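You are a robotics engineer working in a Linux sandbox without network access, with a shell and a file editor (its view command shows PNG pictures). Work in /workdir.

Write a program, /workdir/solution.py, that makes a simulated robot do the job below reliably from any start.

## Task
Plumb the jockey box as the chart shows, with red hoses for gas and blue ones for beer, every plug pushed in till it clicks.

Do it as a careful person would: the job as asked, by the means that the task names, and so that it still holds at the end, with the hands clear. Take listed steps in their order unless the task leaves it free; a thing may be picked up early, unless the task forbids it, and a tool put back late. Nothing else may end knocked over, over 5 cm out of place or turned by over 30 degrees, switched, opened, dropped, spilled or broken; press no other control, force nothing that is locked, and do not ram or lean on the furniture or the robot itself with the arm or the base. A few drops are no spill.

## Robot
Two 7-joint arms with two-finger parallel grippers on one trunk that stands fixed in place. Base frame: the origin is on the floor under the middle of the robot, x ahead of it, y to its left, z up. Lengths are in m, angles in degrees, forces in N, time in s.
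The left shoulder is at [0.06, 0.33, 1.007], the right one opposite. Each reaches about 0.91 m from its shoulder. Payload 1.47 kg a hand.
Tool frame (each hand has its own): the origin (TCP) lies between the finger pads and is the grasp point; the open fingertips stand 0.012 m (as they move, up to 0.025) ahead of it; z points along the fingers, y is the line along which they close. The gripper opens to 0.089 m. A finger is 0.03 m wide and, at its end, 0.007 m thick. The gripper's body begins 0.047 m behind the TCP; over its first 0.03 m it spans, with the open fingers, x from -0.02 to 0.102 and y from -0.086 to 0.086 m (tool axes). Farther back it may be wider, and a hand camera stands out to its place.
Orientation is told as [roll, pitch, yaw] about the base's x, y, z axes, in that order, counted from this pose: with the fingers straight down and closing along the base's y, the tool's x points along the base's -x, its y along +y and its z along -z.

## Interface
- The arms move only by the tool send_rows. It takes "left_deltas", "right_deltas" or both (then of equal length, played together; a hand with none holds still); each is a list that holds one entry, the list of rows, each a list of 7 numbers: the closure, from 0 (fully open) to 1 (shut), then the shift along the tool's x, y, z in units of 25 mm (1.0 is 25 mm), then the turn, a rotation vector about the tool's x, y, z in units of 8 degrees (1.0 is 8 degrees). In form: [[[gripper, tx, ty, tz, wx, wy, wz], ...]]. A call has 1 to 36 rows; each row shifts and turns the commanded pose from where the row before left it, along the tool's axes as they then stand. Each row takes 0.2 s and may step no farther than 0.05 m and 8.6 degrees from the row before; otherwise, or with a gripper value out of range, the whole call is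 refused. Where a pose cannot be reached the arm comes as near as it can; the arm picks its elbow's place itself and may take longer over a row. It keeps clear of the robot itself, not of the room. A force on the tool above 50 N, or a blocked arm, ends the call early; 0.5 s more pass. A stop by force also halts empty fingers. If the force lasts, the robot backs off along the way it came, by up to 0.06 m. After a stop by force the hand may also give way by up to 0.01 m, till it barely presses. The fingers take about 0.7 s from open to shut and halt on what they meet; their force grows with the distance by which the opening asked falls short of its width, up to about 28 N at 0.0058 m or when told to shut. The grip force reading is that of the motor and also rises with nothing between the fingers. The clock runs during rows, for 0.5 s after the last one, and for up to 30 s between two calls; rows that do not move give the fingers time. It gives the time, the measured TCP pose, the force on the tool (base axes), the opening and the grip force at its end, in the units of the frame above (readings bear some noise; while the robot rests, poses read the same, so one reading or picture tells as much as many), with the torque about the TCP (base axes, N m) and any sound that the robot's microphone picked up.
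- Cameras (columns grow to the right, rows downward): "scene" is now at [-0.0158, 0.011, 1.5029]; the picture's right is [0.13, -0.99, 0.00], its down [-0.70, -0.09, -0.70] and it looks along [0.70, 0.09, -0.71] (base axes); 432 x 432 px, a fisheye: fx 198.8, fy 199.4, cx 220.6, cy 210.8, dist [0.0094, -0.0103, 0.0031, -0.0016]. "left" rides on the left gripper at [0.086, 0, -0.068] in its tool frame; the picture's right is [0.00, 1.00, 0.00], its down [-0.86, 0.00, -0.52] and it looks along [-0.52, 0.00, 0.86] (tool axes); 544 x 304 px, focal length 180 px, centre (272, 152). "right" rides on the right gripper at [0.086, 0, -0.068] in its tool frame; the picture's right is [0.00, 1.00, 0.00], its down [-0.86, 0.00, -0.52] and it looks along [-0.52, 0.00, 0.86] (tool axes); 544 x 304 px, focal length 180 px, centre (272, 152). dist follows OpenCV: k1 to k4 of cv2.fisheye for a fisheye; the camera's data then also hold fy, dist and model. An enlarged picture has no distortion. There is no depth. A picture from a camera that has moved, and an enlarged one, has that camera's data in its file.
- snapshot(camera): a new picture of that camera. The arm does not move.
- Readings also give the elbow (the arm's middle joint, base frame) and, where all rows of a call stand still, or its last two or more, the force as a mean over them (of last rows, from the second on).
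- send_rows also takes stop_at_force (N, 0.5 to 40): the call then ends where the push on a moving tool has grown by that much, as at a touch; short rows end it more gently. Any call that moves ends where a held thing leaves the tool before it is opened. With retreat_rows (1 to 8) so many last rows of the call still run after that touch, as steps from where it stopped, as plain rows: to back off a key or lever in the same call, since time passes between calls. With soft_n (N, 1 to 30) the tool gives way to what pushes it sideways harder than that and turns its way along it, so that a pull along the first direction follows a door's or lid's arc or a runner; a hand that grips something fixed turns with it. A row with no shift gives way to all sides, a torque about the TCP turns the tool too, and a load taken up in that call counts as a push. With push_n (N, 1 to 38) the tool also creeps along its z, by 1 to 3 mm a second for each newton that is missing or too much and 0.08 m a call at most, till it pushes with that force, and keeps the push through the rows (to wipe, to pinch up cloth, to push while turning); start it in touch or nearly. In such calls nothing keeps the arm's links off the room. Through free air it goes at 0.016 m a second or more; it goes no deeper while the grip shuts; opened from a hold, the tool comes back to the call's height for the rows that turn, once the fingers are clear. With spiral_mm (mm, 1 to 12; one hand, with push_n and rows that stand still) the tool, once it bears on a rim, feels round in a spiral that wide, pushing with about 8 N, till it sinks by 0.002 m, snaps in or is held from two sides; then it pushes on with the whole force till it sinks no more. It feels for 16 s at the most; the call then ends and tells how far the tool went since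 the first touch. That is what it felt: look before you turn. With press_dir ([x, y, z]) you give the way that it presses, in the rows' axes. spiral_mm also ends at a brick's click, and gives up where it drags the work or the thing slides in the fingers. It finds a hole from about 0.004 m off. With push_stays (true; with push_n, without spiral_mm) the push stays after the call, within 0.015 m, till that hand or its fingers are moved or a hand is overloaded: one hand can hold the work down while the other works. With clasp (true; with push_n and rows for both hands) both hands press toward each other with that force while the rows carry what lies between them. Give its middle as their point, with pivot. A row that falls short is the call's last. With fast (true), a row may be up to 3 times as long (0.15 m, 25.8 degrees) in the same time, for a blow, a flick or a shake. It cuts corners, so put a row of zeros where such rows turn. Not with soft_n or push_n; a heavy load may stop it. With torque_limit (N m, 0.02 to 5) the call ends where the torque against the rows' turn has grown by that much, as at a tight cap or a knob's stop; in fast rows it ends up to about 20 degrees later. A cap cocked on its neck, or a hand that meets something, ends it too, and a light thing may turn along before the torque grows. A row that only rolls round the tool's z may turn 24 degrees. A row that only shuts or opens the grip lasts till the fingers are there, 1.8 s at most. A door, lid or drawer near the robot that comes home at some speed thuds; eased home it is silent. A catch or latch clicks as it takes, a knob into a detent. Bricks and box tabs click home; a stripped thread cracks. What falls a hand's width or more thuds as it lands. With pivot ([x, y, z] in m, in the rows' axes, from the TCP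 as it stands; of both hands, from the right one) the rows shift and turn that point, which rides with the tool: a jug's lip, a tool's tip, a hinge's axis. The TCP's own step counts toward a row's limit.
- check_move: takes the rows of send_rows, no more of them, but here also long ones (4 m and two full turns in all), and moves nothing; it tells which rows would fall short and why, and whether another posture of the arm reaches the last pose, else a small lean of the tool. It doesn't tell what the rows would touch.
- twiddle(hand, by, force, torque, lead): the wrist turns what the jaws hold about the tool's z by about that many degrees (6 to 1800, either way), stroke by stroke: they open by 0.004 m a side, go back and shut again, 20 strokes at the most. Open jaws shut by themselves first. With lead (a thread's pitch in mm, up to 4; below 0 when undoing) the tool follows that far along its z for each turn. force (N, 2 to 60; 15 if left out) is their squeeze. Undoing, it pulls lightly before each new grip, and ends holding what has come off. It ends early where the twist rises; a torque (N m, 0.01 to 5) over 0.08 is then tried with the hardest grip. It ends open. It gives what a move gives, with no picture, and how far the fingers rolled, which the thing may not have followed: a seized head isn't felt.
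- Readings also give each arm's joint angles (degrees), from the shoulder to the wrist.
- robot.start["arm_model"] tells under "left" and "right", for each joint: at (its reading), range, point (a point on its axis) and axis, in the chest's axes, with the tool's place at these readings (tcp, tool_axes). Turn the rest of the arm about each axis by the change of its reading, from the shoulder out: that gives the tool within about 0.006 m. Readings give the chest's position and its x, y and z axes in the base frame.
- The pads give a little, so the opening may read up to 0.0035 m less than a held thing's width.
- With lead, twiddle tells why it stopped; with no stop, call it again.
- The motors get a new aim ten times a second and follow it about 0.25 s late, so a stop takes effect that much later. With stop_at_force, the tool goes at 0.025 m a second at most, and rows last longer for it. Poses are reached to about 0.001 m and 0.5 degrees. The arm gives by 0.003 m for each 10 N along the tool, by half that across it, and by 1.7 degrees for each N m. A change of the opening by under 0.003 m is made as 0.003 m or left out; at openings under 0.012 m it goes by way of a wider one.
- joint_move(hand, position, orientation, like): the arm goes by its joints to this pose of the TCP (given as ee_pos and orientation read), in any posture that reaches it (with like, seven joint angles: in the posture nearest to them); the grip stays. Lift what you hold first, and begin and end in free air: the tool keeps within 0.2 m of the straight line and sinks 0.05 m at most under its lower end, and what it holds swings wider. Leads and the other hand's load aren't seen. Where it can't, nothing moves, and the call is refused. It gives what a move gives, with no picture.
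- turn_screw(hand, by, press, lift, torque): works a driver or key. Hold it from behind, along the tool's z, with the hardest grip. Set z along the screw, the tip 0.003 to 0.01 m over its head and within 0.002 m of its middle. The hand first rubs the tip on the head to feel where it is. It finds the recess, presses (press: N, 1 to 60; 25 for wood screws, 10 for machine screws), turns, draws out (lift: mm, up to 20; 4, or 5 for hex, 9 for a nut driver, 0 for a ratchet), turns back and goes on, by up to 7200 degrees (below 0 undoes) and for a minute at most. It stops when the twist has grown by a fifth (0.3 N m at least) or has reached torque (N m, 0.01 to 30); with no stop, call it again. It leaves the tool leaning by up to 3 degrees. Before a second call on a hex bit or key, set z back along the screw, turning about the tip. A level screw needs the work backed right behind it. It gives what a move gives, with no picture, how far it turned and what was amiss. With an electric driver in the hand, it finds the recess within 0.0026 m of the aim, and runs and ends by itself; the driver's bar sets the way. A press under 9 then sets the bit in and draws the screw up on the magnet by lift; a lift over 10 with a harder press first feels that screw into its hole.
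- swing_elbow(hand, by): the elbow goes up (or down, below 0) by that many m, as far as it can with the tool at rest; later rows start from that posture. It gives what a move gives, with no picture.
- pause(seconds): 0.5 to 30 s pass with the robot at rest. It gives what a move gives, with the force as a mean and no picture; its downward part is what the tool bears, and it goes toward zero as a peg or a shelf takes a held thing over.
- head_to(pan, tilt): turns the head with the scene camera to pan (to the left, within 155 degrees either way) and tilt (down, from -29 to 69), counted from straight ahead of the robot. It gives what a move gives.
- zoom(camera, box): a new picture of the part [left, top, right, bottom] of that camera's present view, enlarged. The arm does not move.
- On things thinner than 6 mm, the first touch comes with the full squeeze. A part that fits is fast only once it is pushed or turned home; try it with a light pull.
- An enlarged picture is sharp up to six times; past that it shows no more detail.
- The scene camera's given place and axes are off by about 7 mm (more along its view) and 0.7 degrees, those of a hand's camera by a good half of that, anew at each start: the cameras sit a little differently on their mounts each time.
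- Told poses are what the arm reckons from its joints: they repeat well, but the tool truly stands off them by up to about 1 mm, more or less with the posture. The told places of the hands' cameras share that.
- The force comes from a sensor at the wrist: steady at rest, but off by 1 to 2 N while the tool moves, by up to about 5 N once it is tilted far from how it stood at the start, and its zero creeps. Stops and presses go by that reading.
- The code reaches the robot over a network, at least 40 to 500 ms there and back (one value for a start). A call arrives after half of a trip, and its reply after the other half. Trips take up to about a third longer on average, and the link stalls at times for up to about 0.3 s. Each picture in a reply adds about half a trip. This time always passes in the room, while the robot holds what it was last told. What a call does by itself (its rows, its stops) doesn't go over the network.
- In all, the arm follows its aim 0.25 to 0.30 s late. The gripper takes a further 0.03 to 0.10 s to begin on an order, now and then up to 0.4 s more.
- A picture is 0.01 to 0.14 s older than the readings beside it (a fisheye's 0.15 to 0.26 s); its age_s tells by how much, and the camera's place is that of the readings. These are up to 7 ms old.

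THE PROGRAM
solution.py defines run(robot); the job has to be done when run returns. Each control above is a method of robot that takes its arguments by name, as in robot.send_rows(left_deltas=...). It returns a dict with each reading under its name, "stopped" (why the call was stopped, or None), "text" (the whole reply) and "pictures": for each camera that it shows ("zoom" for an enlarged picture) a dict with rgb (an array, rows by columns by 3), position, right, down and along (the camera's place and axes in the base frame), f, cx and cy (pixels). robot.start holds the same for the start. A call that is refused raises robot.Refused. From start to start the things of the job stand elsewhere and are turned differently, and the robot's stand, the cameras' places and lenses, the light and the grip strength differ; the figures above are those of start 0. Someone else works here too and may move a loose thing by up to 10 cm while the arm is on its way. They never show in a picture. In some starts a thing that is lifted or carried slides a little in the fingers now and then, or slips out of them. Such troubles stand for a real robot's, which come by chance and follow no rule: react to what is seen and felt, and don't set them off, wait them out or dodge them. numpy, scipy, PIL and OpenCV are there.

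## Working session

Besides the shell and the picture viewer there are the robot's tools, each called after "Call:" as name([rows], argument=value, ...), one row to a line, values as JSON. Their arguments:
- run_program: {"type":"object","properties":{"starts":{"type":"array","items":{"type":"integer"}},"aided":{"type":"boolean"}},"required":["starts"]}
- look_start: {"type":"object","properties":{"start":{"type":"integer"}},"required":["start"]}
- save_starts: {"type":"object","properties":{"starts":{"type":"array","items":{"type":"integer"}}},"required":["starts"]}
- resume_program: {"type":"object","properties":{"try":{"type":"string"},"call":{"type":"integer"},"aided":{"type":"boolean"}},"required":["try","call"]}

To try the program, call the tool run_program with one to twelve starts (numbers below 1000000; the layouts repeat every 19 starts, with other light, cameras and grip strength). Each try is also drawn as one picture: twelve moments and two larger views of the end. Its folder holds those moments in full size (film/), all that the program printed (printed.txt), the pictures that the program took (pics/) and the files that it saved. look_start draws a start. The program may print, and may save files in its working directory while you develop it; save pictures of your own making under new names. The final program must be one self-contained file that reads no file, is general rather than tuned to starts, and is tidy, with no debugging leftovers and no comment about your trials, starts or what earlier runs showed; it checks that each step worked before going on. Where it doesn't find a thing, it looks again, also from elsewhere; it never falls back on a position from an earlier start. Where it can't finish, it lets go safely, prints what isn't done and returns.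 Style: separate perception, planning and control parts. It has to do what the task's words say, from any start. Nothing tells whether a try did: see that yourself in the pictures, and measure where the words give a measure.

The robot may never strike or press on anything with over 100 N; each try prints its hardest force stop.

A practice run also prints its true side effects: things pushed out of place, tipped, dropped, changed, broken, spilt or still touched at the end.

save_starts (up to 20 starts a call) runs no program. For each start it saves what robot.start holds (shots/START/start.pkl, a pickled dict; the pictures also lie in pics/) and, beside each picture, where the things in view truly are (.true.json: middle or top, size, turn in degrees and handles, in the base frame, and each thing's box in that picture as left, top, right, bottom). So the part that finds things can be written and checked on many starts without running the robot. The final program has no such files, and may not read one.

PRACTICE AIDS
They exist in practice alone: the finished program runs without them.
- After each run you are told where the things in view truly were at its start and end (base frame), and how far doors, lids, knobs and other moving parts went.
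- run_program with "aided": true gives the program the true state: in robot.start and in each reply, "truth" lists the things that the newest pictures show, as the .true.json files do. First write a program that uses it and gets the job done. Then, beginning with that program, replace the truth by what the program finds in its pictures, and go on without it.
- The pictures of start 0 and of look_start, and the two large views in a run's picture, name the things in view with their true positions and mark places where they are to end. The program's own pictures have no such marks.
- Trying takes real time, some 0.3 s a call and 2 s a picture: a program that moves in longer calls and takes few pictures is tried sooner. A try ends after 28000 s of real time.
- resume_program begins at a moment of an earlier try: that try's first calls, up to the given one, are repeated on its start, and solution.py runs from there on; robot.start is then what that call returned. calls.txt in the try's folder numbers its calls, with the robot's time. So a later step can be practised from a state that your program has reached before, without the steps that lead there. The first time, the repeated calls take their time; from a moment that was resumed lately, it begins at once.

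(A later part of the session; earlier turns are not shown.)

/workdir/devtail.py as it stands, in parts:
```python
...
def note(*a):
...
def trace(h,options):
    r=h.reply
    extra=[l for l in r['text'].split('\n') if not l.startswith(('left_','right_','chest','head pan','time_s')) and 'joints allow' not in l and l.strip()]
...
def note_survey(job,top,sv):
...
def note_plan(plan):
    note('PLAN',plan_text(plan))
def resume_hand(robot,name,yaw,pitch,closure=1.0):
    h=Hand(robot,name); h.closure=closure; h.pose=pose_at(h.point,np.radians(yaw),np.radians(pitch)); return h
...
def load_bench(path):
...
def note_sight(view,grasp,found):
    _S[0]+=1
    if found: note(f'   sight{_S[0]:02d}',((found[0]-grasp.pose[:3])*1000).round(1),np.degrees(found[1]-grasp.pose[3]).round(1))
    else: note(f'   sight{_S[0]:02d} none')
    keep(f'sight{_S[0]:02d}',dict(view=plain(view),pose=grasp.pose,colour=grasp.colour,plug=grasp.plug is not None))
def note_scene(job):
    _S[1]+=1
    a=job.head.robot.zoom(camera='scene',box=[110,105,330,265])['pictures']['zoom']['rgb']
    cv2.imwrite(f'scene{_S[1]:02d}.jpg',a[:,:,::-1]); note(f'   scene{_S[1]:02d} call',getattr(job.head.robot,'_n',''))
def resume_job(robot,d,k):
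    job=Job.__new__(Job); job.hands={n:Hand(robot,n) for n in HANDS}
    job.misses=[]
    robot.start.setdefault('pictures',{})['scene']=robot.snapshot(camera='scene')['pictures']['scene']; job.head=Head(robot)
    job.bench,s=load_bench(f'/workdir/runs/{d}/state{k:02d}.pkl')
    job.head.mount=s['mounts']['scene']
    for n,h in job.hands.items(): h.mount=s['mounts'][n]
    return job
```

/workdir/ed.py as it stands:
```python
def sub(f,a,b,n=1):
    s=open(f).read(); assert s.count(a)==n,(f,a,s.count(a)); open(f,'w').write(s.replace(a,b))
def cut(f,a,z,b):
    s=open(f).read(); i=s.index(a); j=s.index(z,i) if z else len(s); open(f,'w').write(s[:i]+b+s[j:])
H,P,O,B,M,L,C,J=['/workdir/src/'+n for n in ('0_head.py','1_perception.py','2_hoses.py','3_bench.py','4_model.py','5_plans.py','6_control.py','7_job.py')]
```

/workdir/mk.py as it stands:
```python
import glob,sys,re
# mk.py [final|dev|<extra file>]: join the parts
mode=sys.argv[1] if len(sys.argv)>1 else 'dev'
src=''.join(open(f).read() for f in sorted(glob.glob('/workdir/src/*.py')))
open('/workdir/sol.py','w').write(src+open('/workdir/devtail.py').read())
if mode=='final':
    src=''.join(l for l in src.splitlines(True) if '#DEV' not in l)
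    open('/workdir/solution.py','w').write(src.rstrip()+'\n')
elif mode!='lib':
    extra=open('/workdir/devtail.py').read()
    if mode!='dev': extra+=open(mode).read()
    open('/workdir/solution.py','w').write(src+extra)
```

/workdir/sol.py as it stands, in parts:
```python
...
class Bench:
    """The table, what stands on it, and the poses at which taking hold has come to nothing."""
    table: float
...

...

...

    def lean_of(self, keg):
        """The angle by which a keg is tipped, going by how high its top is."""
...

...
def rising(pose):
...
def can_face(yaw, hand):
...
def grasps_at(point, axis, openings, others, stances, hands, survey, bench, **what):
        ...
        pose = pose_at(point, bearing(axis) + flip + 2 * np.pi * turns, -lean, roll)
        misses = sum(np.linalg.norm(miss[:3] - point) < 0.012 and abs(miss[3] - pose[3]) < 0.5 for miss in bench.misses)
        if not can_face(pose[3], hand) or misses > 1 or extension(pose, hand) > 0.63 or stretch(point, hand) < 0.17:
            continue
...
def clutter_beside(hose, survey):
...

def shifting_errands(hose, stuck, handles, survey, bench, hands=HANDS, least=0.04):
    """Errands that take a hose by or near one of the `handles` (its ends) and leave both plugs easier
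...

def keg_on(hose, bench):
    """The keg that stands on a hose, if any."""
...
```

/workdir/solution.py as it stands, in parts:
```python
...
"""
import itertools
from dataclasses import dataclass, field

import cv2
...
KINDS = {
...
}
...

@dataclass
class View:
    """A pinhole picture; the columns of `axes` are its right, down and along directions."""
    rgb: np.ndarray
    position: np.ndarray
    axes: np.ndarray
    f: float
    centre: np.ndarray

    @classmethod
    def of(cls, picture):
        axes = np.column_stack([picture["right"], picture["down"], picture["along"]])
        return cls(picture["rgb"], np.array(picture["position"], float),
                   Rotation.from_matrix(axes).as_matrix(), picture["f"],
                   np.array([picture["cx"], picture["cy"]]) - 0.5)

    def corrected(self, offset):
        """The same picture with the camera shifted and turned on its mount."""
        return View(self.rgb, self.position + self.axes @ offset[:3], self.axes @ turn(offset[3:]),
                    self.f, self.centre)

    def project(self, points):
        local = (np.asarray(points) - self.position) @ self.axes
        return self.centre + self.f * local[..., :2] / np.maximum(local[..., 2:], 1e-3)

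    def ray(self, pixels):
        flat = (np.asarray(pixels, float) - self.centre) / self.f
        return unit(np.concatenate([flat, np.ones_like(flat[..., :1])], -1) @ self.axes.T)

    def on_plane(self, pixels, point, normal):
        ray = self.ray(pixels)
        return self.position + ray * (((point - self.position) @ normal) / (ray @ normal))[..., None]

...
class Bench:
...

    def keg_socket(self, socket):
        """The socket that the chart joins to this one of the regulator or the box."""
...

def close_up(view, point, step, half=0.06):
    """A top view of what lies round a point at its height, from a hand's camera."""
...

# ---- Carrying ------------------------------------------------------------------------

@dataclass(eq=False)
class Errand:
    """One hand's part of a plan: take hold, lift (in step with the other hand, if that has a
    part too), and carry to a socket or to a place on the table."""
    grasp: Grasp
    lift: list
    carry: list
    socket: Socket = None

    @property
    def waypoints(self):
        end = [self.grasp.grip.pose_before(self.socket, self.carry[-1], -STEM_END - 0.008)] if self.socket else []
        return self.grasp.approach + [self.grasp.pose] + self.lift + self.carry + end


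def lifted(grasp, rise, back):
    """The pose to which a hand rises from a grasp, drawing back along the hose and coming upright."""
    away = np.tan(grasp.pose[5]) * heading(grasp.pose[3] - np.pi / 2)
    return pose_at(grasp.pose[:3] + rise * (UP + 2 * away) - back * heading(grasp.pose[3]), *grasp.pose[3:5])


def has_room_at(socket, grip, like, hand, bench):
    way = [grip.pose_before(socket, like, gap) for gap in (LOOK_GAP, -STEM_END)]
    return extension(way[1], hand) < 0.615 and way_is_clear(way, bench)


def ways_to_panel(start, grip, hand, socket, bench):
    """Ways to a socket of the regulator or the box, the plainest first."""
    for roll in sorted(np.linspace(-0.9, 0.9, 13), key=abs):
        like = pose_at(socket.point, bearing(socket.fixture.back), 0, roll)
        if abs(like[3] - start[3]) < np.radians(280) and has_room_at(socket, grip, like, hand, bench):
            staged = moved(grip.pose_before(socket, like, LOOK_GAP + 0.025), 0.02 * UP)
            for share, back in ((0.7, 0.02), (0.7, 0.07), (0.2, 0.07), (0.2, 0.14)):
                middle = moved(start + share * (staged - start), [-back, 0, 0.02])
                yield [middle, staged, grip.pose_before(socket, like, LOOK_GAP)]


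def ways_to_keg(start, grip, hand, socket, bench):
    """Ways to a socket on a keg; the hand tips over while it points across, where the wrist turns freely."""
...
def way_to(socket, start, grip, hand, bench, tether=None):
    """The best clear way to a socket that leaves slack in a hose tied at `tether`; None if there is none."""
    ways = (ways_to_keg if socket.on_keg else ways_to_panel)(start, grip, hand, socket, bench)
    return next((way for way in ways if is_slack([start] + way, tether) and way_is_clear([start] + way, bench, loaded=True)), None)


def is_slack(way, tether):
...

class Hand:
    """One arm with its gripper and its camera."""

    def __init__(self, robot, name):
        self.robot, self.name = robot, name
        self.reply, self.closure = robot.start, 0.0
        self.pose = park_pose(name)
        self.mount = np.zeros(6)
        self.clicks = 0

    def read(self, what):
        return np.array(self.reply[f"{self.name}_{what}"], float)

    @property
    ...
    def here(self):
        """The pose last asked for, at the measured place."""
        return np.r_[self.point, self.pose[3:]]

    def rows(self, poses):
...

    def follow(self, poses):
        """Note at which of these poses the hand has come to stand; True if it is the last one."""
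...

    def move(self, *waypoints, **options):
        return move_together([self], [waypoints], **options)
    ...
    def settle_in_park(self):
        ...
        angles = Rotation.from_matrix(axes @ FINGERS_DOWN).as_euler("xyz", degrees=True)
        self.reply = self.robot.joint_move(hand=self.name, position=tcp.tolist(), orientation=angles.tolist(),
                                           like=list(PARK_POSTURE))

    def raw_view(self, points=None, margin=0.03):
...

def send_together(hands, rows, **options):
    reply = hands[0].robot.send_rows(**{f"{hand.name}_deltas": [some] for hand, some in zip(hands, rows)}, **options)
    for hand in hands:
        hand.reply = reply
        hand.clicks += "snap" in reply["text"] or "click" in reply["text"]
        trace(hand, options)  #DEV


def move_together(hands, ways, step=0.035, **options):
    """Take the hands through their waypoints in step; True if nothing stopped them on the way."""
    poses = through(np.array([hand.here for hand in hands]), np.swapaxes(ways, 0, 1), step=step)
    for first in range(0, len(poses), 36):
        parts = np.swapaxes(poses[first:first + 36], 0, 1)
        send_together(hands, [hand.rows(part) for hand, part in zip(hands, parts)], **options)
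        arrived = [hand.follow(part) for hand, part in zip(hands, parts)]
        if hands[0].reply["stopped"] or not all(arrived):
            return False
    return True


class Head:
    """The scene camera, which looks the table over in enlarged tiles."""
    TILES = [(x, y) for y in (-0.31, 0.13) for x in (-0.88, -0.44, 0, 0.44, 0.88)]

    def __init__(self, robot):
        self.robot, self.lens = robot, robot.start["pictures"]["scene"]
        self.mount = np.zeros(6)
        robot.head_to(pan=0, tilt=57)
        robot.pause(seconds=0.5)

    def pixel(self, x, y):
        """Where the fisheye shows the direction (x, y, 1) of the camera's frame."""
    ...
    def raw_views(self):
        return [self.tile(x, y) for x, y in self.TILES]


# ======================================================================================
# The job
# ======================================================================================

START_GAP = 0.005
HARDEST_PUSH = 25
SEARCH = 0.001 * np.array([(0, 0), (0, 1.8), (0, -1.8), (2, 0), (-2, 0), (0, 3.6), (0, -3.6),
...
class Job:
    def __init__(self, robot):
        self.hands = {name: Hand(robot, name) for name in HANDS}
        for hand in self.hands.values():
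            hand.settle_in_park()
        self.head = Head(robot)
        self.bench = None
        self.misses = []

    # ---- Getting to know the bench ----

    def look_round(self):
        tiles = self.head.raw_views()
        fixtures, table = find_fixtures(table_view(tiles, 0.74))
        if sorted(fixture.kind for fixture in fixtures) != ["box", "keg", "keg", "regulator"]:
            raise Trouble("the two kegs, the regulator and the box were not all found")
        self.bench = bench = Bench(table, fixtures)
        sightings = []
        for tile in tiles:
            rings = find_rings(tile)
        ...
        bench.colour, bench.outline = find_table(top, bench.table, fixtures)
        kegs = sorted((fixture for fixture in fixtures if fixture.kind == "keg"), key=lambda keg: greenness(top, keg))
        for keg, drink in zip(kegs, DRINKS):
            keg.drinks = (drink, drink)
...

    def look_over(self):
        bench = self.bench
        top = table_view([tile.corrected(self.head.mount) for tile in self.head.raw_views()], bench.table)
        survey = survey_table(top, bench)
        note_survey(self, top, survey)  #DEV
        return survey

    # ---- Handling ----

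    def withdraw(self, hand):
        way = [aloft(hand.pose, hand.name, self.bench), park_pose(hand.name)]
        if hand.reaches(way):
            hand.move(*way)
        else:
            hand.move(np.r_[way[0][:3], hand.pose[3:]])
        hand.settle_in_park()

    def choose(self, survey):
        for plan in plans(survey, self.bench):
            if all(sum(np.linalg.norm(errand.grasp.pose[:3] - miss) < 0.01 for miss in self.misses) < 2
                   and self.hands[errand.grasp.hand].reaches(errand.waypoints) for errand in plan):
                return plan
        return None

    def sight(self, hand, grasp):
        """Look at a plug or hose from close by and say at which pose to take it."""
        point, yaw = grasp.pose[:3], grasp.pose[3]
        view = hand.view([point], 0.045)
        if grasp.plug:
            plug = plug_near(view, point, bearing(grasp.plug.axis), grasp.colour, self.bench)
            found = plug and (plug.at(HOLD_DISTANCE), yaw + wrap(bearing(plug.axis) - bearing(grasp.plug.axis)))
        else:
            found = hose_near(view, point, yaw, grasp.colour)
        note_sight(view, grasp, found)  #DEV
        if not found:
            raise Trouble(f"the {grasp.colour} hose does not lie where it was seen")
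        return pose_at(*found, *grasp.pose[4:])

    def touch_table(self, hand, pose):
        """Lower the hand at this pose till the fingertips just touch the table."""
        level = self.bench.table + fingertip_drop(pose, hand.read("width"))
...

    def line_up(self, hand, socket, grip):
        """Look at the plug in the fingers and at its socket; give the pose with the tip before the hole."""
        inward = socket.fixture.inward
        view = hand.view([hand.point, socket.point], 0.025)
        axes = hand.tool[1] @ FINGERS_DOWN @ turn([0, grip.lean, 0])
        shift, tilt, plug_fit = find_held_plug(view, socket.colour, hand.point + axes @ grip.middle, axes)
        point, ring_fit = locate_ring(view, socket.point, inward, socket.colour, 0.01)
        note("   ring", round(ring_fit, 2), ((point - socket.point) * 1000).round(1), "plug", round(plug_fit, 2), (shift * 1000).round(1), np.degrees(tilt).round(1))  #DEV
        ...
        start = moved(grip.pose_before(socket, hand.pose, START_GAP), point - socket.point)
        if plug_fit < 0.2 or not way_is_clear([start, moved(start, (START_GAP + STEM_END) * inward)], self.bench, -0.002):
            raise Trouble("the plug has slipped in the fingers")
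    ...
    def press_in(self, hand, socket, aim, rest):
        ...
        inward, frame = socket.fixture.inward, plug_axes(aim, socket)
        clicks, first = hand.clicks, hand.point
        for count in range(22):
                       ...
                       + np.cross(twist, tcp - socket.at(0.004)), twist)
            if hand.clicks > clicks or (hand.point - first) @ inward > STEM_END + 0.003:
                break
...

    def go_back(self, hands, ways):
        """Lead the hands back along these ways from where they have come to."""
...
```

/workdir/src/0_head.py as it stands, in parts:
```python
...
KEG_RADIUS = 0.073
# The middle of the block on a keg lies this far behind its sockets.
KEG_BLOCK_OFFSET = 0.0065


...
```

```bash
cd /workdir && cat sm.py st.py rd.py && grep -h "   ring" runs/02[0-3]*/log.txt | awk '{for(i=1;i<=NF;i++) if($i=="plug") print $(i+1)}' | sort -n | tr '\n' ' '; echo; python st.py 89 92 93 | cut -c1-260 | head -30; grep -h -o "\['[A-Za-z][^]]*\]$" runs/023*/log.txt | sed 's/[0-9.]\+/N/g' | sort | uniq -c | sort -rn | head -12 | cut -c1-300
```

```text
from rd import rd
import sys,re,glob
# short summary of logs
for d in sys.argv[1:]:
    d=rd(d)
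    print('==',d[-12:],end=''); out=''
    for l in open(d+'/log.txt'):
        l=l.rstrip()
        if l.startswith('SURVEY'):
            m=re.match(r'SURVEY (\d+) call (\d*) (\{.*?\})',l); c=list(eval(m[3].replace('inf','999')).values())
            out+=f'\n S{m[1]}@{m[2]}'+(f' c{c[0]:.0f},{c[1]:.0f}' if any(0<x<25 for x in c) else '')+(' NONE' if 'none' in l else '')
        elif l.startswith('PLAN'): out+=' '+l[5:].replace('0.','.').replace(' o32','').replace('@-0','').replace(' -> ','>')
        elif l.startswith('   mouth'): out+=' m'+l.split()[-1] if not 3<float(l.split()[-1])<8 else ''
        elif l.startswith('   pressed'):
            t=l.split(); out+=' P'+t[1]+('+' if t[2]=='True' else '-'+t[3])
        elif l.startswith('   ring'):
            t=l.split('plug')[1]; v=[float(x) for x in re.findall(r'-?\d+\.?\d*',t)]
            if float(l.split()[1])<0.6: out+=' r'+l.split()[1]
            if v[0]<0.24 or max(map(abs,v[1:4]))>3 or abs(v[4])>6: out+=' h'+re.sub(r'\s+',' ',t).strip()
        elif l.startswith('   check'): out+='x'
        elif l.startswith('   scene'): last=l.split()[0][5:]; out+=f' s{last}' if out.rstrip()[-1:]=='!' else ''
        elif not l.startswith(('   ','table','{')): out+=' !'+l.replace('TROUBLE ','').replace('the ','')[:60]+'!'
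    print(out)
from rd import rd
import sys,glob,re
for s in sys.argv[1:]:
    d=rd(s); S=''
    L=open(d+'/log.txt').read().split('\n')
    for i,l in enumerate(L):
        if l.startswith('SURVEY'): S=l.split()[1]
        if l.startswith('TROUBLE') and ('stopped' in l or 'lifted' in l):
            j=i-1
            while j>i-8 and not re.search(r"\['(?!stops so|heard)|', '",L[j]): j-=1
            if j==i-8: j=i-1
            t=re.sub(r"'stops so far[^']*',? ?|T\[.*?\] |\{'stop_at_force': |\}|; the commanded pose is now the measured one",'',L[j])
            print(s,'S'+S,re.sub(r'(\.\d\d\d)\d',r'\1',t.strip())[:330])
import glob
def rd(s):
    "START (latest run) or RUN/START"
    r,_,s=s.rpartition('/')
    return sorted(glob.glob(f'/workdir/runs/{r.zfill(3) if r else "*"}_start{s}'))[-1]
0.2 0.2 0.21 0.21 0.22 0.22 0.24 0.25 0.25 0.26 0.26 0.26 0.26 0.27 0.27 0.27 0.28 0.28 0.28 0.28 0.28 0.29 0.29 0.29 0.3 0.3 0.31 0.31 0.31 0.31 0.31 0.31 0.31 0.31 0.31 0.32 0.32 0.32 0.32 0.32 0.32 0.32 0.33 0.33 0.33 0.33 0.33 0.33 0.33 0.34 0.34 0.34 0.34 0.34 0.34 0.34 0.34 0.34 0.34 0.34 0.34 0.35 0.35 0.35 0.35 0.36 0.36 0.36 
92 S1 t113.2 l [0.540, 0.390, 0.774] [-9.6, -15.4, 91.7] F[-1.5, -0.4, 0.1] w0.026 q[34, 18, -37, 135, -13, 22, -78] 4 ["stopped in row 2 (left hand): the force on the tool changed by as much as was asked; the commanded pose now lies on the row's line, as far 
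92 S2 t155.0 r [0.536, -0.286, 0.760] [0.0, -16.1, -90.6] F[0.0, -0.2, 0.1] w0.031 q[34, 23, -24, 123, -10, 39, -69] 4 ["stopped in row 5 (right hand): the force on the tool changed by as much as was asked; the commanded pose now lies on the row's line, as far
92 S3 t187.2 r [0.537, -0.285, 0.754] [0.3, -16.2, -90.3] F[-0.8, -0.5, 0.4] w0.031 q[34, 24, -23, 124, -11, 38, -69] 4 ["stopped in row 7 (right hand): the force on the tool changed by as much as was asked; the commanded pose now lies on the row's line, as fa
92 S7 t644.1 l [0.540, 0.389, 0.773] [-9.8, -15.6, 92.2] F[0.3, -0.1, 0.6] w0.026 q[35, 18, -37, 135, -14, 21, -77] 4 ["stopped in row 2 (left hand): the force on the tool changed by as much as was asked; the commanded pose now lies on the row's line, as far a
93 S3 t304.5 l [0.454, 0.242, 0.760] [-0.9, 0.0, 81.2] F[1.7, 0.1, 3.4] w0.025 q[29, 8, -16, 144, 5, 28, -90] 4 ["stopped in row 6 (left hand): the force on the tool changed by as much as was asked; the commanded pose now lies on the row's line, as far along a
93 S4 t338.9 l [0.454, 0.244, 0.761] [-0.5, -0.4, 81.3] F[1.4, 0.0, 2.3] w0.025 q[29, 8, -16, 143, 4, 29, -89] 4 ["stopped in row 6 (left hand): the force on the tool changed by as much as was asked; the commanded pose now lies on the row's line, as far along 
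93 S6 t477.4 r [0.377, -0.242, 0.959] [0.2, -16.0, -90.1] F[0.2, -1.0, 0.7] w0.016 q[32, -23, -5, 137, -17, 74, -57] 8 ["stopped in row 10 (left hand): the force on the tool changed by as much as was asked; the commanded pose now lies on the row's line, as far
93 S7 t580.1 r [0.378, -0.244, 0.96] [-0.2, -16.1, -89.9] F[-0.1, -1.2, 0.5] w0.016 q[32, -22, -5, 136, -17, 74, -57] 8 ["stopped in row 13 (left hand): the force on the tool changed by as much as was asked; the commanded pose now lies on the row's line, as fa
93 S11 t912.0 l [0.342, 0.287, 0.751] [-0.3, -0.2, 63.9] F[0.4, 0.7, 2.3] w0.017 q[31, -10, -26, 166, -12, 23, -100] 4 ["stopped in row 7 (left hand): the force on the tool changed by as much as was asked; the commanded pose now lies on the row's line, as far 
93 S13 t1007.6 r [0.352, -0.196, 0.751] [0.0, -0.1, -79.8] F[-0.1, -1.2, 1.3] w0.025 q[24, -3, 0, 159, 0, 24, -76] 4 ["stopped in row 7 (right hand): the force on the tool changed by as much as was asked; the commanded pose now lies on the row's line, as far a
93 S14 t1042.5 r [0.372, -0.232, 0.755] [-0.3, -23.9, -76.6] F[0.1, -1.4, 3.3] w0.032 q[23, 3, 6, 151, -38, 40, -42] 4 ["stopped in row 7 (right hand): the force on the tool changed by as much as was asked; the commanded pose now lies on the row's line, as far
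     71 ['stops so far: N, the hardest at N N']
     41 ['heard: snap']
      8 ['stops so far: N, the hardest at N N', "stopped in row N (right hand): the force on the tool changed by as much as was asked; the commanded pose now lies on the row's line, as far along as the tool got"]
      6 ['r P(N,-N,-N,N)-P(N,N,N,N) N bN']
      6 ['b P(N,-N,N,N)-P(N,-N,-N,N) N bN']
      5 ['r P(N,N,N,N)-P(N,-N,-N,N) N bN', 'b P(N,N,N,N)-P(N,-N,-N,N) N bN']
      5 ['r P(N,-N,-N,N)-P(N,N,N,N) N bN', 'b P(N,N,N,N)-P(N,-N,-N,N) N bN']
      5 ['b P(N,-N,-N,N)-P(N,-N,N,N) N bN']
      4 ['stopped in row N (left hand): the held thing left the tool; the commanded pose is now the measured one']
      4 ['r P(N,N,N,N)-P(N,-N,-N,N) N bN', 'r P(N,N,N,N)-none N bN']
      4 ['r P(N,-N,-N,N)-P(N,N,N,N) N bN', 'r P(N,-N,-N,N)-P(N,N,N,N) N bN', 'b P(N,N,N,N)-P(N,-N,-N,N) N bN', 'b P(N,N,N,N)-P(N,-N,-N,N) N bN']
      4 ['r P(N,-N,-N,N)-P(N,N,N,N) N bN', 'b P(N,N,N,N)-P(N,-N,-N,N) N bN', 'b P(N,-N,-N,N)-none N bN']
```

```bash
cd /workdir && cat > e1.py <<'EOF'
from ed import *
sub(C,'''class Hand:
    """One arm with its gripper and its camera."""

    def __init__(self, robot, name):
        self.robot, self.name = robot, name
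        self.reply, self.closure = robot.start, 0.0
        self.pose = park_pose(name)
        self.mount = np.zeros(6)
        self.clicks = 0

    def read(self, what):
        return np.array(self.reply[f"{self.name}_{what}"], float)
''','''class Link:
    """Gives the robot its orders and keeps the newest readings."""

    def __init__(self, robot):
        self.robot, self.reply, self.clicks = robot, robot.start, 0

    def order(self, control, **arguments):
        try:
            self.reply = getattr(self.robot, control)(**arguments)
        except self.robot.Refused as refusal:
            raise Trouble(f"the robot refused a move ({refusal})")
        self.clicks += "snap" in self.reply["text"] or "click" in self.reply["text"]

    @property
    def stopped(self):
        return self.reply["stopped"]

    @property
    def touched(self):
        """Whether the last move was ended by a force."""
        return "force" in (self.stopped or "")


class Hand:
    """One arm with its gripper and its camera."""

    def __init__(self, link, name):
        self.link, self.robot, self.name = link, link.robot, name
        self.pose, self.closure = park_pose(name), 0.0
        self.mount = np.zeros(6)

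    def read(self, what):
        return np.array(self.link.reply[f"{self.name}_{what}"], float)
''')
sub(C,'''        """The pose last asked for, at the measured place."""
        return np.r_[self.point, self.pose[3:]]
''','''        """The measured pose; `pose` is the one last asked for."""
        pitch, roll, yaw = Rotation.from_matrix(self.tool[1] @ FINGERS_DOWN).as_euler("yxz")
        return pose_at(self.point, self.pose[3] + wrap(yaw - self.pose[3]), pitch, roll)

    @property
    def is_parked(self):
        return np.linalg.norm(self.point - park_pose(self.name)[:3]) < 0.02
''')
cut(C,'    def follow(self, poses):','    def move(self','''    def distances(self, poses):
        """How far the hand is from each of these poses, turns counted in."""
        (tcp, axes), (tcps, all_axes) = self.tool, tool_of(poses)
        return np.linalg.norm(tcps - tcp, axis=1) + 0.1 * np.linalg.norm(all_axes - axes, axis=(1, 2))

''')
sub(C,'''        self.reply = self.robot.joint_move(hand=self.name, position=tcp.tolist(), orientation=angles.tolist(),
                                           like=list(PARK_POSTURE))
''','''        self.link.order("joint_move", hand=self.name, position=tcp.tolist(), orientation=angles.tolist(), like=list(PARK_POSTURE))
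''')
cut(C,'def send_together(','class Head:','''def send_together(hands, rows, **options):
    hands[0].link.order("send_rows", **{f"{hand.name}_deltas": [some] for hand, some in zip(hands, rows)}, **options)
    for hand in hands: trace(hand, options)  #DEV


def move_together(hands, ways, step=0.035, brushes=0, **options):
    """Take the hands through their waypoints in step; True if they got through.

    So many `brushes` may halt them on the way: forces that are gone at rest, as from a hose that slid off.
    """
    link, rest = hands[0].link, np.array([hand.force for hand in hands])
    poses = through(np.array([hand.here for hand in hands]), np.swapaxes(ways, 0, 1), step=step)
    while len(poses):
        parts = np.swapaxes(poses[:36], 0, 1)
        send_together(hands, [hand.rows(part) for hand, part in zip(hands, parts)], **options)
        away = np.max([hand.distances(part) for hand, part in zip(hands, parts)], axis=0)
        arrived = away[-1] < 0.02 and not link.stopped
        last = len(away) - 1 if arrived else int(away.argmin())
        for hand, part in zip(hands, parts):
            hand.pose = part[last]
        if arrived:
            poses = poses[36:]
        elif brushes and link.touched and np.linalg.norm([hand.force for hand in hands] - rest, axis=1).max() < 5:
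            brushes -= 1
            poses = through(np.array([hand.here for hand in hands]), poses[min(last + 1, len(poses) - 1):], step=1.01 * step, twist=0.13)
        else:
            return False
    return True


''')
sub(C,'''    TILES = [(x, y) for y in (-0.31, 0.13) for x in (-0.88, -0.44, 0, 0.44, 0.88)]
''','''    TILES = [(x, y) for y in (-0.31, 0.13) for x in (-0.88, -0.44, 0, 0.44, 0.88)]
    ANGLES = [(0, 57), (10, 53), (-10, 53), (0, 62)]
''')
sub(C,'''        self.mount = np.zeros(6)
        robot.head_to(pan=0, tilt=57)
        robot.pause(seconds=0.5)
''','''        self.mount, self.angles = np.zeros(6), itertools.cycle(self.ANGLES)

    def take_next_angle(self):
        pan, tilt = next(self.angles)
        self.robot.head_to(pan=pan, tilt=tilt)
        self.robot.pause(seconds=0.5)
''')
sub(C,'''        return [self.tile(x, y) for x, y in self.TILES]
''','''        return [self.tile(x, y) for x, y in self.TILES]

    def views(self):
        return [view.corrected(self.mount) for view in self.raw_views()]
''')

# bench
sub(B,'''    def keg_socket(self, socket):''','''    def missed(self, pose):
        """How often a step at about this pose has come to nothing."""
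        return sum(np.linalg.norm(miss[:3] - pose[:3]) < 0.012 and abs(miss[3] - pose[3]) < 0.4 and abs(miss[5] - pose[5]) < 0.25
                   for miss in self.misses)

    def keg_socket(self, socket):''')
sub(B,'''the poses at which taking hold has come to nothing."""''','''the poses at which a step has come to nothing."""''')
sub(B,'''def close_up(view''','''def follow_fixtures(top, bench):
    """Set the fixtures to where their free sockets show now, if they have been moved."""
    rings = find_rings(top)
    for fixture in bench.fixtures:
        free = [socket.index for socket in bench.sockets if socket.fixture is fixture and not socket.filled]
        others = top.project([socket.point for socket in bench.sockets if socket.fixture is not fixture or socket.filled])
        strays = [ring for ring in rings if np.linalg.norm(others - ring.pixel, axis=1).min() > 20]
        pixels = match_rings(top, strays, fixture, free, 0.13) if free else None
        if pixels is not None:
            shifts = top.at_height(pixels, fixture.middle[2]) - fixture.points[free]
            note("   follow", fixture.kind, (shifts[:, :2] * 1000).round(1).tolist()) if np.abs(shifts).max() > 0.002 else 0  #DEV
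            if np.linalg.norm(shifts, axis=1).max() > 0.005:
                fixture.points = fixture.points + shifts


def close_up(view''')

# planner
sub(L,'''        misses = sum(np.linalg.norm(miss[:3] - point) < 0.012 and abs(miss[3] - pose[3]) < 0.5 for miss in bench.misses)
''','''        misses = bench.missed(pose)
''')
sub(L,'''    ways = (ways_to_keg if socket.on_keg else ways_to_panel)(start, grip, hand, socket, bench)
''','''    ways = (ways_to_keg if socket.on_keg else ways_to_panel)(start, grip, hand, socket, bench)
    if bench.misses:
        ways = sorted(ways, key=lambda way: bench.missed(way[-1]))
''')
cut(L,'@dataclass\nclass Tipping','def keg_on(','''@dataclass
class Tipping:
    """How a hand takes a keg by the block on its top, and the arc from upright on which it tips it back."""
    hand: str
    keg: Fixture
    approach: list
    arc: list
    back: list
    upright: np.ndarray

    @property
    def waypoints(self):
        return self.approach + self.back + self.arc[:1]


def tipping_of(keg, rim_distance, bench):
    """Tip a keg till a plug can pass under it, so far from the point of the rim that it stands on."""
    hand, lean = HANDS[int(keg.middle[1] < 0)], bench.lean_of(keg)
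    hinge = np.cross(UP, keg.back)
    pivot = keg.middle + turn(lean * hinge) @ (KEG_RADIUS * keg.back - KINDS["keg"][2] * UP)
    grip = (KEG_BLOCK_OFFSET - KEG_RADIUS) * keg.back + (KINDS["keg"][2] - 0.01) * UP

    def holding(angle):
        return pose_at(pivot + turn(angle * hinge) @ grip, bearing(keg.back) + SIDE[hand] * np.pi / 2, 0.6, SIDE[hand] * angle)

    angles = np.linspace(0, np.arcsin(min(0.026 / rim_distance, 0.35)), 8)
    over = moved(holding(lean), 0.06 * UP)
    return Tipping(hand, keg, [aloft(over, hand, bench), over, holding(lean)], [holding(angle) for angle in angles],
                   [holding(angle) for angle in angles if angle > lean], pivot + (keg.points - pivot) @ turn(lean * hinge))


''')

# job
sub(J,'''        self.hands = {name: Hand(robot, name) for name in HANDS}
        for hand in self.hands.values():
            hand.settle_in_park()
        self.head = Head(robot)
        self.bench = None
        self.misses = []
''','''        self.link, self.head, self.bench = Link(robot), Head(robot), None
        self.hands = {name: Hand(self.link, name) for name in HANDS}
''')
sub(J,'''    def look_round(self):
        tiles = self.head.raw_views()
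        fixtures, table = find_fixtures(table_view(tiles, 0.74))
        if sorted(fixture.kind for fixture in fixtures) != ["box", "keg", "keg", "regulator"]:
            raise Trouble("the two kegs, the regulator and the box were not all found")
        self.bench = bench = Bench(table, fixtures)
        sightings = []
''','''    def find_bench(self):
        """Look from one angle after another till all the fixtures show; give the pictures in which they do."""
        for _ in Head.ANGLES:
            self.head.take_next_angle()
            tiles = self.head.raw_views()
            fixtures, table = find_fixtures(table_view(tiles, USUAL_TABLE))
            if sorted(fixture.kind for fixture in fixtures) == ["box", "keg", "keg", "regulator"]:
                self.bench = Bench(table, fixtures)
                return tiles
        raise Trouble("the two kegs, the regulator and the box were not all found")

    def look_round(self):
        """Measure the sockets and the cameras' mounts, and read which drink each socket is for."""
        tiles, sightings = self.find_bench(), []
        bench, fixtures = self.bench, self.bench.fixtures
''')
sub(J,'''        kegs = sorted((fixture for fixture in fixtures if fixture.kind == "keg"), key=lambda keg: greenness(top, keg))
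        for keg, drink in zip(kegs, DRINKS):''','''        for keg, drink in zip(sorted(bench.kegs, key=lambda keg: greenness(top, keg)), DRINKS):''')
sub(J,'''START_GAP = 0.005
''','''USUAL_TABLE = 0.74
START_GAP = 0.005
''')
cut(J,'    def look_over(self):','    def sight(self','''    def look_over(self):
        top = table_view(self.head.views(), self.bench.table)
        follow_fixtures(top, self.bench)
        survey = survey_table(top, self.bench)
        note_survey(self, top, survey)  #DEV
        return survey

    def choose(self, survey):
        """The best plan that the arms can follow."""
        for plan in plans(survey, self.bench):
            ways = [(errand.grasp.hand, errand.waypoints) for errand in plan]
            ways += [(errand.tipping.hand, errand.tipping.waypoints) for errand in plan if errand.tipping]
            if all(self.hands[name].reaches(way) for name, way in ways):
                return plan
        return None

    # ---- Getting away ----

    def shed(self, hand, pull):
        """Get rid of a hose that has caught on the hand and pulls it this way: give way, point the camera
        along the pull so that the hose slides off it, and draw back."""
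        hand.move(moved(hand.here, 0.04 * pull), stop_at_force=10)
        pose = hand.here
        yaw = min((bearing(-pull) + 2 * np.pi * turns for turns in (-1, 0, 1)), key=lambda yaw: abs(yaw - pose[3]) + 9 * (not can_face(yaw, hand.name)))
        pose = pose_at(np.r_[pose[:2], max(pose[2], self.bench.table + 0.12)], yaw, -0.7)
        way = [pose, moved(pose, 0.08 * heading(yaw) + 0.03 * UP)]
        if way_is_clear([hand.here] + way, self.bench):
            hand.move(*way, stop_at_force=10, brushes=2)

    def withdraw(self, hand):
        """Feel the way up and over to the waiting place."""
        park, rest = park_pose(hand.name), hand.force
        for _ in range(5):
            top = aloft(hand.pose, hand.name, self.bench)
            ways = ([top, park], [top, np.r_[park[:3], top[3:]]], [np.r_[top[:3], hand.pose[3:]]])
            if hand.move(*next((way for way in ways if hand.reaches(way)), ways[-1]), stop_at_force=8, brushes=3) or not self.link.touched:
                break
            note("HOOKED", (hand.force - rest).round(1)); note_scene(self)  #DEV
            self.shed(hand, unit(hand.force - rest))
        hand.settle_in_park()

    def leave(self, hand, opening):
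        """Let go, back off along the fingers and go to wait."""
        if not hand.is_parked:
            hand.jaws(opening)
            hand.move(moved(hand.here, -0.08 * hand.tool[1][:, 2]), stop_at_force=8, brushes=2)
            self.withdraw(hand)

    # ---- Taking hold ----

''')
cut(J,'        if not found:','    def line_up(','''        if found:
            return pose_at(*found, *grasp.pose[4:])
        if self.bench.missed(grasp.pose):
            return grasp.pose
        raise Trouble(f"the {grasp.colour} hose does not show where it was seen")

    def on_table(self, hand, pose):
        """The pose at which the fingertips, as they stand, would touch the table astride this grasp."""
        return moved(pose, (self.bench.table + fingertip_drop(pose, hand.read("width")) - pose[2]) * rising(pose))

    def touch_table(self, hand, pose):
        """Lower the hand, which is nearly there, till the fingertips just touch the table."""
        low, rest = self.on_table(hand, pose), hand.force[2]
        for _ in range(9):
            hand.nudge(np.r_[0.5 * (low[:2] - hand.point[:2]), -0.001])
            if hand.force[2] - rest > 1.3:
                break
        note("   touch", round((hand.point[2] - low[2]) * 1000, 1), ((hand.point - low[:3])[:2] * 1000).round(1))  #DEV
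        if abs(hand.point[2] - low[2]) > 0.004:
            raise Trouble("the fingertips did not come down on the table")
        hand.nudge((0.0005 + 0.0003 * (hand.force[2] - rest)) * UP)

    def take(self, hand, grasp):
        hand.jaws(grasp.opening)
        hand.go(grasp.approach[0])
        hand.go(*grasp.approach[1:], stop_at_force=8, brushes=2)
        pose = self.sight(hand, grasp)
        low = self.on_table(hand, pose)
        hand.go(moved(low, 0.024 * rising(pose)), stop_at_force=8, brushes=1)
        hand.go(moved(low, 0.0035 * rising(pose)), step=0.003, stop_at_force=4, brushes=1)
        self.touch_table(hand, pose)
        if abs(pose[5]) > 0.2:
            hand.jaws(2 * BODY_RADIUS + 0.003)
            self.touch_table(hand, pose)
        hand.jaws(0)
        if not (hand.holds_plug if grasp.plug else hand.holds_hose):
            raise Trouble("the fingers did not close on the plug or hose alone")
        return Grip.at(pose, hand.point[2] - self.bench.table)

    # ---- Plugging in ----

''')
sub(J,'''        inward = socket.fixture.inward
        view = hand.view([hand.point, socket.point], 0.025)''','''        if not hand.holds_plug:
            raise Trouble("the plug has slipped out of the fingers")
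        inward = socket.fixture.inward
        view = hand.view([hand.point, socket.point], 0.025)''')
sub(J,'socket.colour, 0.01)','socket.colour, 0.014)')
sub(J,'plug_fit < 0.2 or','plug_fit < 0.15 or')
sub(J,'clicks, first = hand.clicks, hand.point','clicks, first = self.link.clicks, hand.point')
sub(J,'hand.clicks > clicks','self.link.clicks > clicks',3)
cut(J,'    def go_back(self',None,'''    # ---- Carrying ----

    def go_back(self, hands, ways):
        """Lead the hands back along these ways from where they have come to."""
        nearest = int(np.argmin(hands[0].distances(np.array(ways[0]))))
        return move_together(hands, [way[nearest::-1] for way in ways], stop_at_force=10, brushes=2)

    def set_down(self, hand):
        low = np.r_[hand.pose[:2], self.bench.table + fingertip_drop(hand.pose, 0) + 0.002, hand.pose[3:]]
        hand.move(low, step=0.004, stop_at_force=4)

    def put_back(self, errands):
        """Lay a hose back to where it lay."""
        hands = [self.hands[errand.grasp.hand] for errand in errands]
        if hands and self.go_back(hands, [[moved(errand.grasp.pose, 0.015 * rising(errand.grasp.pose))] + errand.lift for errand in errands]):
            for hand in hands:
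                self.set_down(hand)

    def put_aside(self, errand, anchor, survey):
        """Lay down the free end of a hose that is plugged in at `anchor`."""
        hand = self.hands[errand.grasp.hand]
        way = next((way for way in ways_aside(errand.grasp, hand.pose, anchor, survey, self.bench) if hand.reaches(way)), None)
        if way and hand.move(*way, stop_at_force=10, brushes=2):
            self.set_down(hand)

    def deliver(self, hand, errand, grip):
        try:
            hand.go(*errand.carry, stop_at_force=10, brushes=3)
            if errand.socket:
                self.push_home(hand, errand.socket, grip)
            else:
                self.set_down(hand)
        except Trouble:
            self.bench.misses.append(errand.carry[-1])
            self.go_back([hand], [errand.lift[-1:] + errand.carry])
            raise

    @contextmanager
    def tipped(self, tipping):
        """Hold a keg tipped back for a while, if the errand asks for that."""
        if tipping is None:
            yield
            return
        hand = self.hands[tipping.hand]
        hand.jaws(WIDE_OPENING)
        hand.go(tipping.approach[0])
        hand.go(*tipping.approach[1:], step=0.01, stop_at_force=8)
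        hand.jaws(0)
        try:
            if abs(hand.read("width") - KEG_BLOCK_DEPTH) > 0.006:
                raise Trouble("the fingers did not close on the keg's top")
            hand.go(*tipping.back, step=0.005, stop_at_force=35)
            note_scene(self)  #DEV
            yield
            tipping.keg.points = tipping.upright
        finally:
            self.go_back([hand], [tipping.arc])
            self.leave(hand, WIDE_OPENING)

    def carry_out(self, plan, survey):
        hands, grips, under_way = [self.hands[errand.grasp.hand] for errand in plan], [], []
        note_plan(plan)  #DEV
        try:
            for hand, busy in zip(hands, plan):
                grips.append(self.take(hand, busy.grasp))
            under_way = list(plan)
            if not move_together(hands, [errand.lift for errand in plan], stop_at_force=8, brushes=3):
                raise Trouble("the hose could not be lifted")
            note_scene(self)  #DEV
            for hand, busy, grip in zip(hands, plan, grips):
                with self.tipped(busy.tipping):
                    self.deliver(hand, busy, grip)
                note_scene(self)  #DEV
                under_way.remove(busy)
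                self.leave(hand, busy.grasp.opening)
        except Trouble as trouble:
            print(f"{trouble}; trying again")
            note("TROUBLE", trouble)  #DEV
            note_scene(self)  #DEV
            self.bench.misses.append(busy.grasp.pose)
            holding = [errand for errand in under_way if self.hands[errand.grasp.hand].read("width") > 0.002]
            if holding and plan[0].socket and plan[0].socket.filled:
                self.put_aside(holding[0], plan[0].socket, survey)
            else:
                self.put_back(holding)
            for hand, errand in zip(hands, plan):
                self.leave(hand, errand.grasp.opening)

    # ---- The whole job ----

    def let_go(self):
        for hand in self.hands.values():
            with suppress(Trouble):
                self.leave(hand, max(hand.read("width"), PLUG_OPENINGS[0]))

    def plumb(self):
        """Look, plan and act, again and again, till every socket has its plug."""
        blanks = 0
        for _ in range(MOST_ROUNDS):
            if all(socket.filled for socket in self.bench.sockets) or blanks > len(Head.ANGLES):
                break
            survey = self.look_over()
            plan = self.choose(survey)
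            blanks = 0 if plan else blanks + 1
            if plan is None:
                note("NOPLAN")  #DEV
                self.bench.misses.clear()
                self.head.take_next_angle()
                continue
            with suppress(Trouble):
                self.carry_out(plan, survey)
            self.let_go()
        self.look_over()  #DEV

    def work(self):
        for hand in self.hands.values():
            hand.settle_in_park()
        self.look_round()
        self.plumb()
        left_over = [str(socket) for socket in self.bench.sockets if not socket.filled]
        if left_over:
            raise Trouble("no plug is in " + ", ".join(left_over))


def run(robot):
    job = Job(robot)
    try:
        job.work()
        print("All four hoses are plugged in, each plug with a click.")
    except Trouble as trouble:
        if job.bench:
            job.let_go()
        print(f"The jockey box is not fully plumbed: {trouble}.")
''')
sub(J,'''START_GAP = 0.005
''','''MOST_ROUNDS = 40
WIDE_OPENING = 0.08
START_GAP = 0.005
''')
sub(H,'import itertools\n','import itertools\nfrom contextlib import contextmanager, suppress\n')
sub(H,'''# The middle of the block on a keg lies this far behind its sockets.
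KEG_BLOCK_OFFSET = 0.0065
''','''# The block on a keg's top: how deep it is, and how far its middle lies behind the sockets.
KEG_BLOCK_DEPTH, KEG_BLOCK_OFFSET = 0.057, 0.0065
''')
sub(L,'''def shifting_errands(hose''','''def ways_aside(grasp, start, anchor, survey, bench):
    """Ways to lay down a held plug whose hose is plugged in at `anchor`, the best first."""
    tether = anchor.at(FERRULE_END)
    others = clutter_beside(survey.hose_of(grasp.plug), survey)
    places, resting = resting_costs(grasp.hand, tether, others, survey, bench)
    poses, costs, _ = moving_costs(grasp, start, np.linspace(start[:3], tether, 100), places)
    return itertools.islice(ways_down(grasp, start, 0.06, poses[np.argsort(costs + resting)[:200]], tether, bench), 10)


def shifting_errands(hose''')
D='/workdir/devtail.py'
sub(D,'r=h.reply','r=h.link.reply')
cut(D,'def resume_hand','_H=[0]','')
cut(D,'def resume_job',None,'''def resume_job(robot,d,k):
    robot.start.setdefault('pictures',{})['scene']=robot.snapshot(camera='scene')['pictures']['scene']
    job=Job(robot)
    job.bench,s=load_bench(f'/workdir/runs/{d}/state{k:02d}.pkl')
    job.head.mount=s['mounts']['scene']
    for n,h in job.hands.items(): h.mount=s['mounts'][n]; h.pose=h.here; h.closure=1-h.read('width')/FULL_OPENING
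    return job
''')
EOF
python e1.py && python mk.py dev && python -c "import sol" && python -m pyflakes solution.py 2>/dev/null | head
```

```text
(no output)
```

```bash
cd /workdir && cat x1.py | head -30; ls runs | tail -5; grep -n "call" runs/023_start89/log.txt | cut -c1-100 | tail -8
```

```text
def run(robot):
    job=resume_job(robot,'023_start89',5); b=job.bench
    views=[]
    for n,h in job.hands.items():
        s=SIDE[n]
        for pose in (pose_at([0.25,0.62*s,0.98],np.radians(120)*s,np.radians(60)),):
            h.go(pose); views.append(plain(h.view()))
            h.go(park_pose(n))
    keep('side',views)
025_start107
025_start109
025_start96
026_start89
027_start89
397:SURVEY 13 call 552 {'red': 0.0, 'blue': inf} ['b P(0.28,-0.48,-132,0.99)-P(0.54,-0.29,10,0.98) 0
403:   scene20 call 557
407:SURVEY 14 call 572 {'red': 0.0, 'blue': inf} ['b P(0.28,-0.48,-132,0.99)-P(0.54,-0.29,10,0.99) 0
413:   scene21 call 577
417:SURVEY 15 call 592 {'red': 0.0, 'blue': inf} ['b P(0.28,-0.48,-132,0.99)-P(0.54,-0.29,11,0.99) 0
427:   scene22 call 601
432:SURVEY 16 call 617 {'red': 0.0, 'blue': inf} ['b P(0.28,-0.48,-132,0.99)-P(0.54,-0.29,11,0.99) 0
433:SURVEY 17 call 627 {'red': 0.0, 'blue': inf} ['b P(0.28,-0.48,-132,0.99)-P(0.54,-0.29,11,0.99) 0
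```

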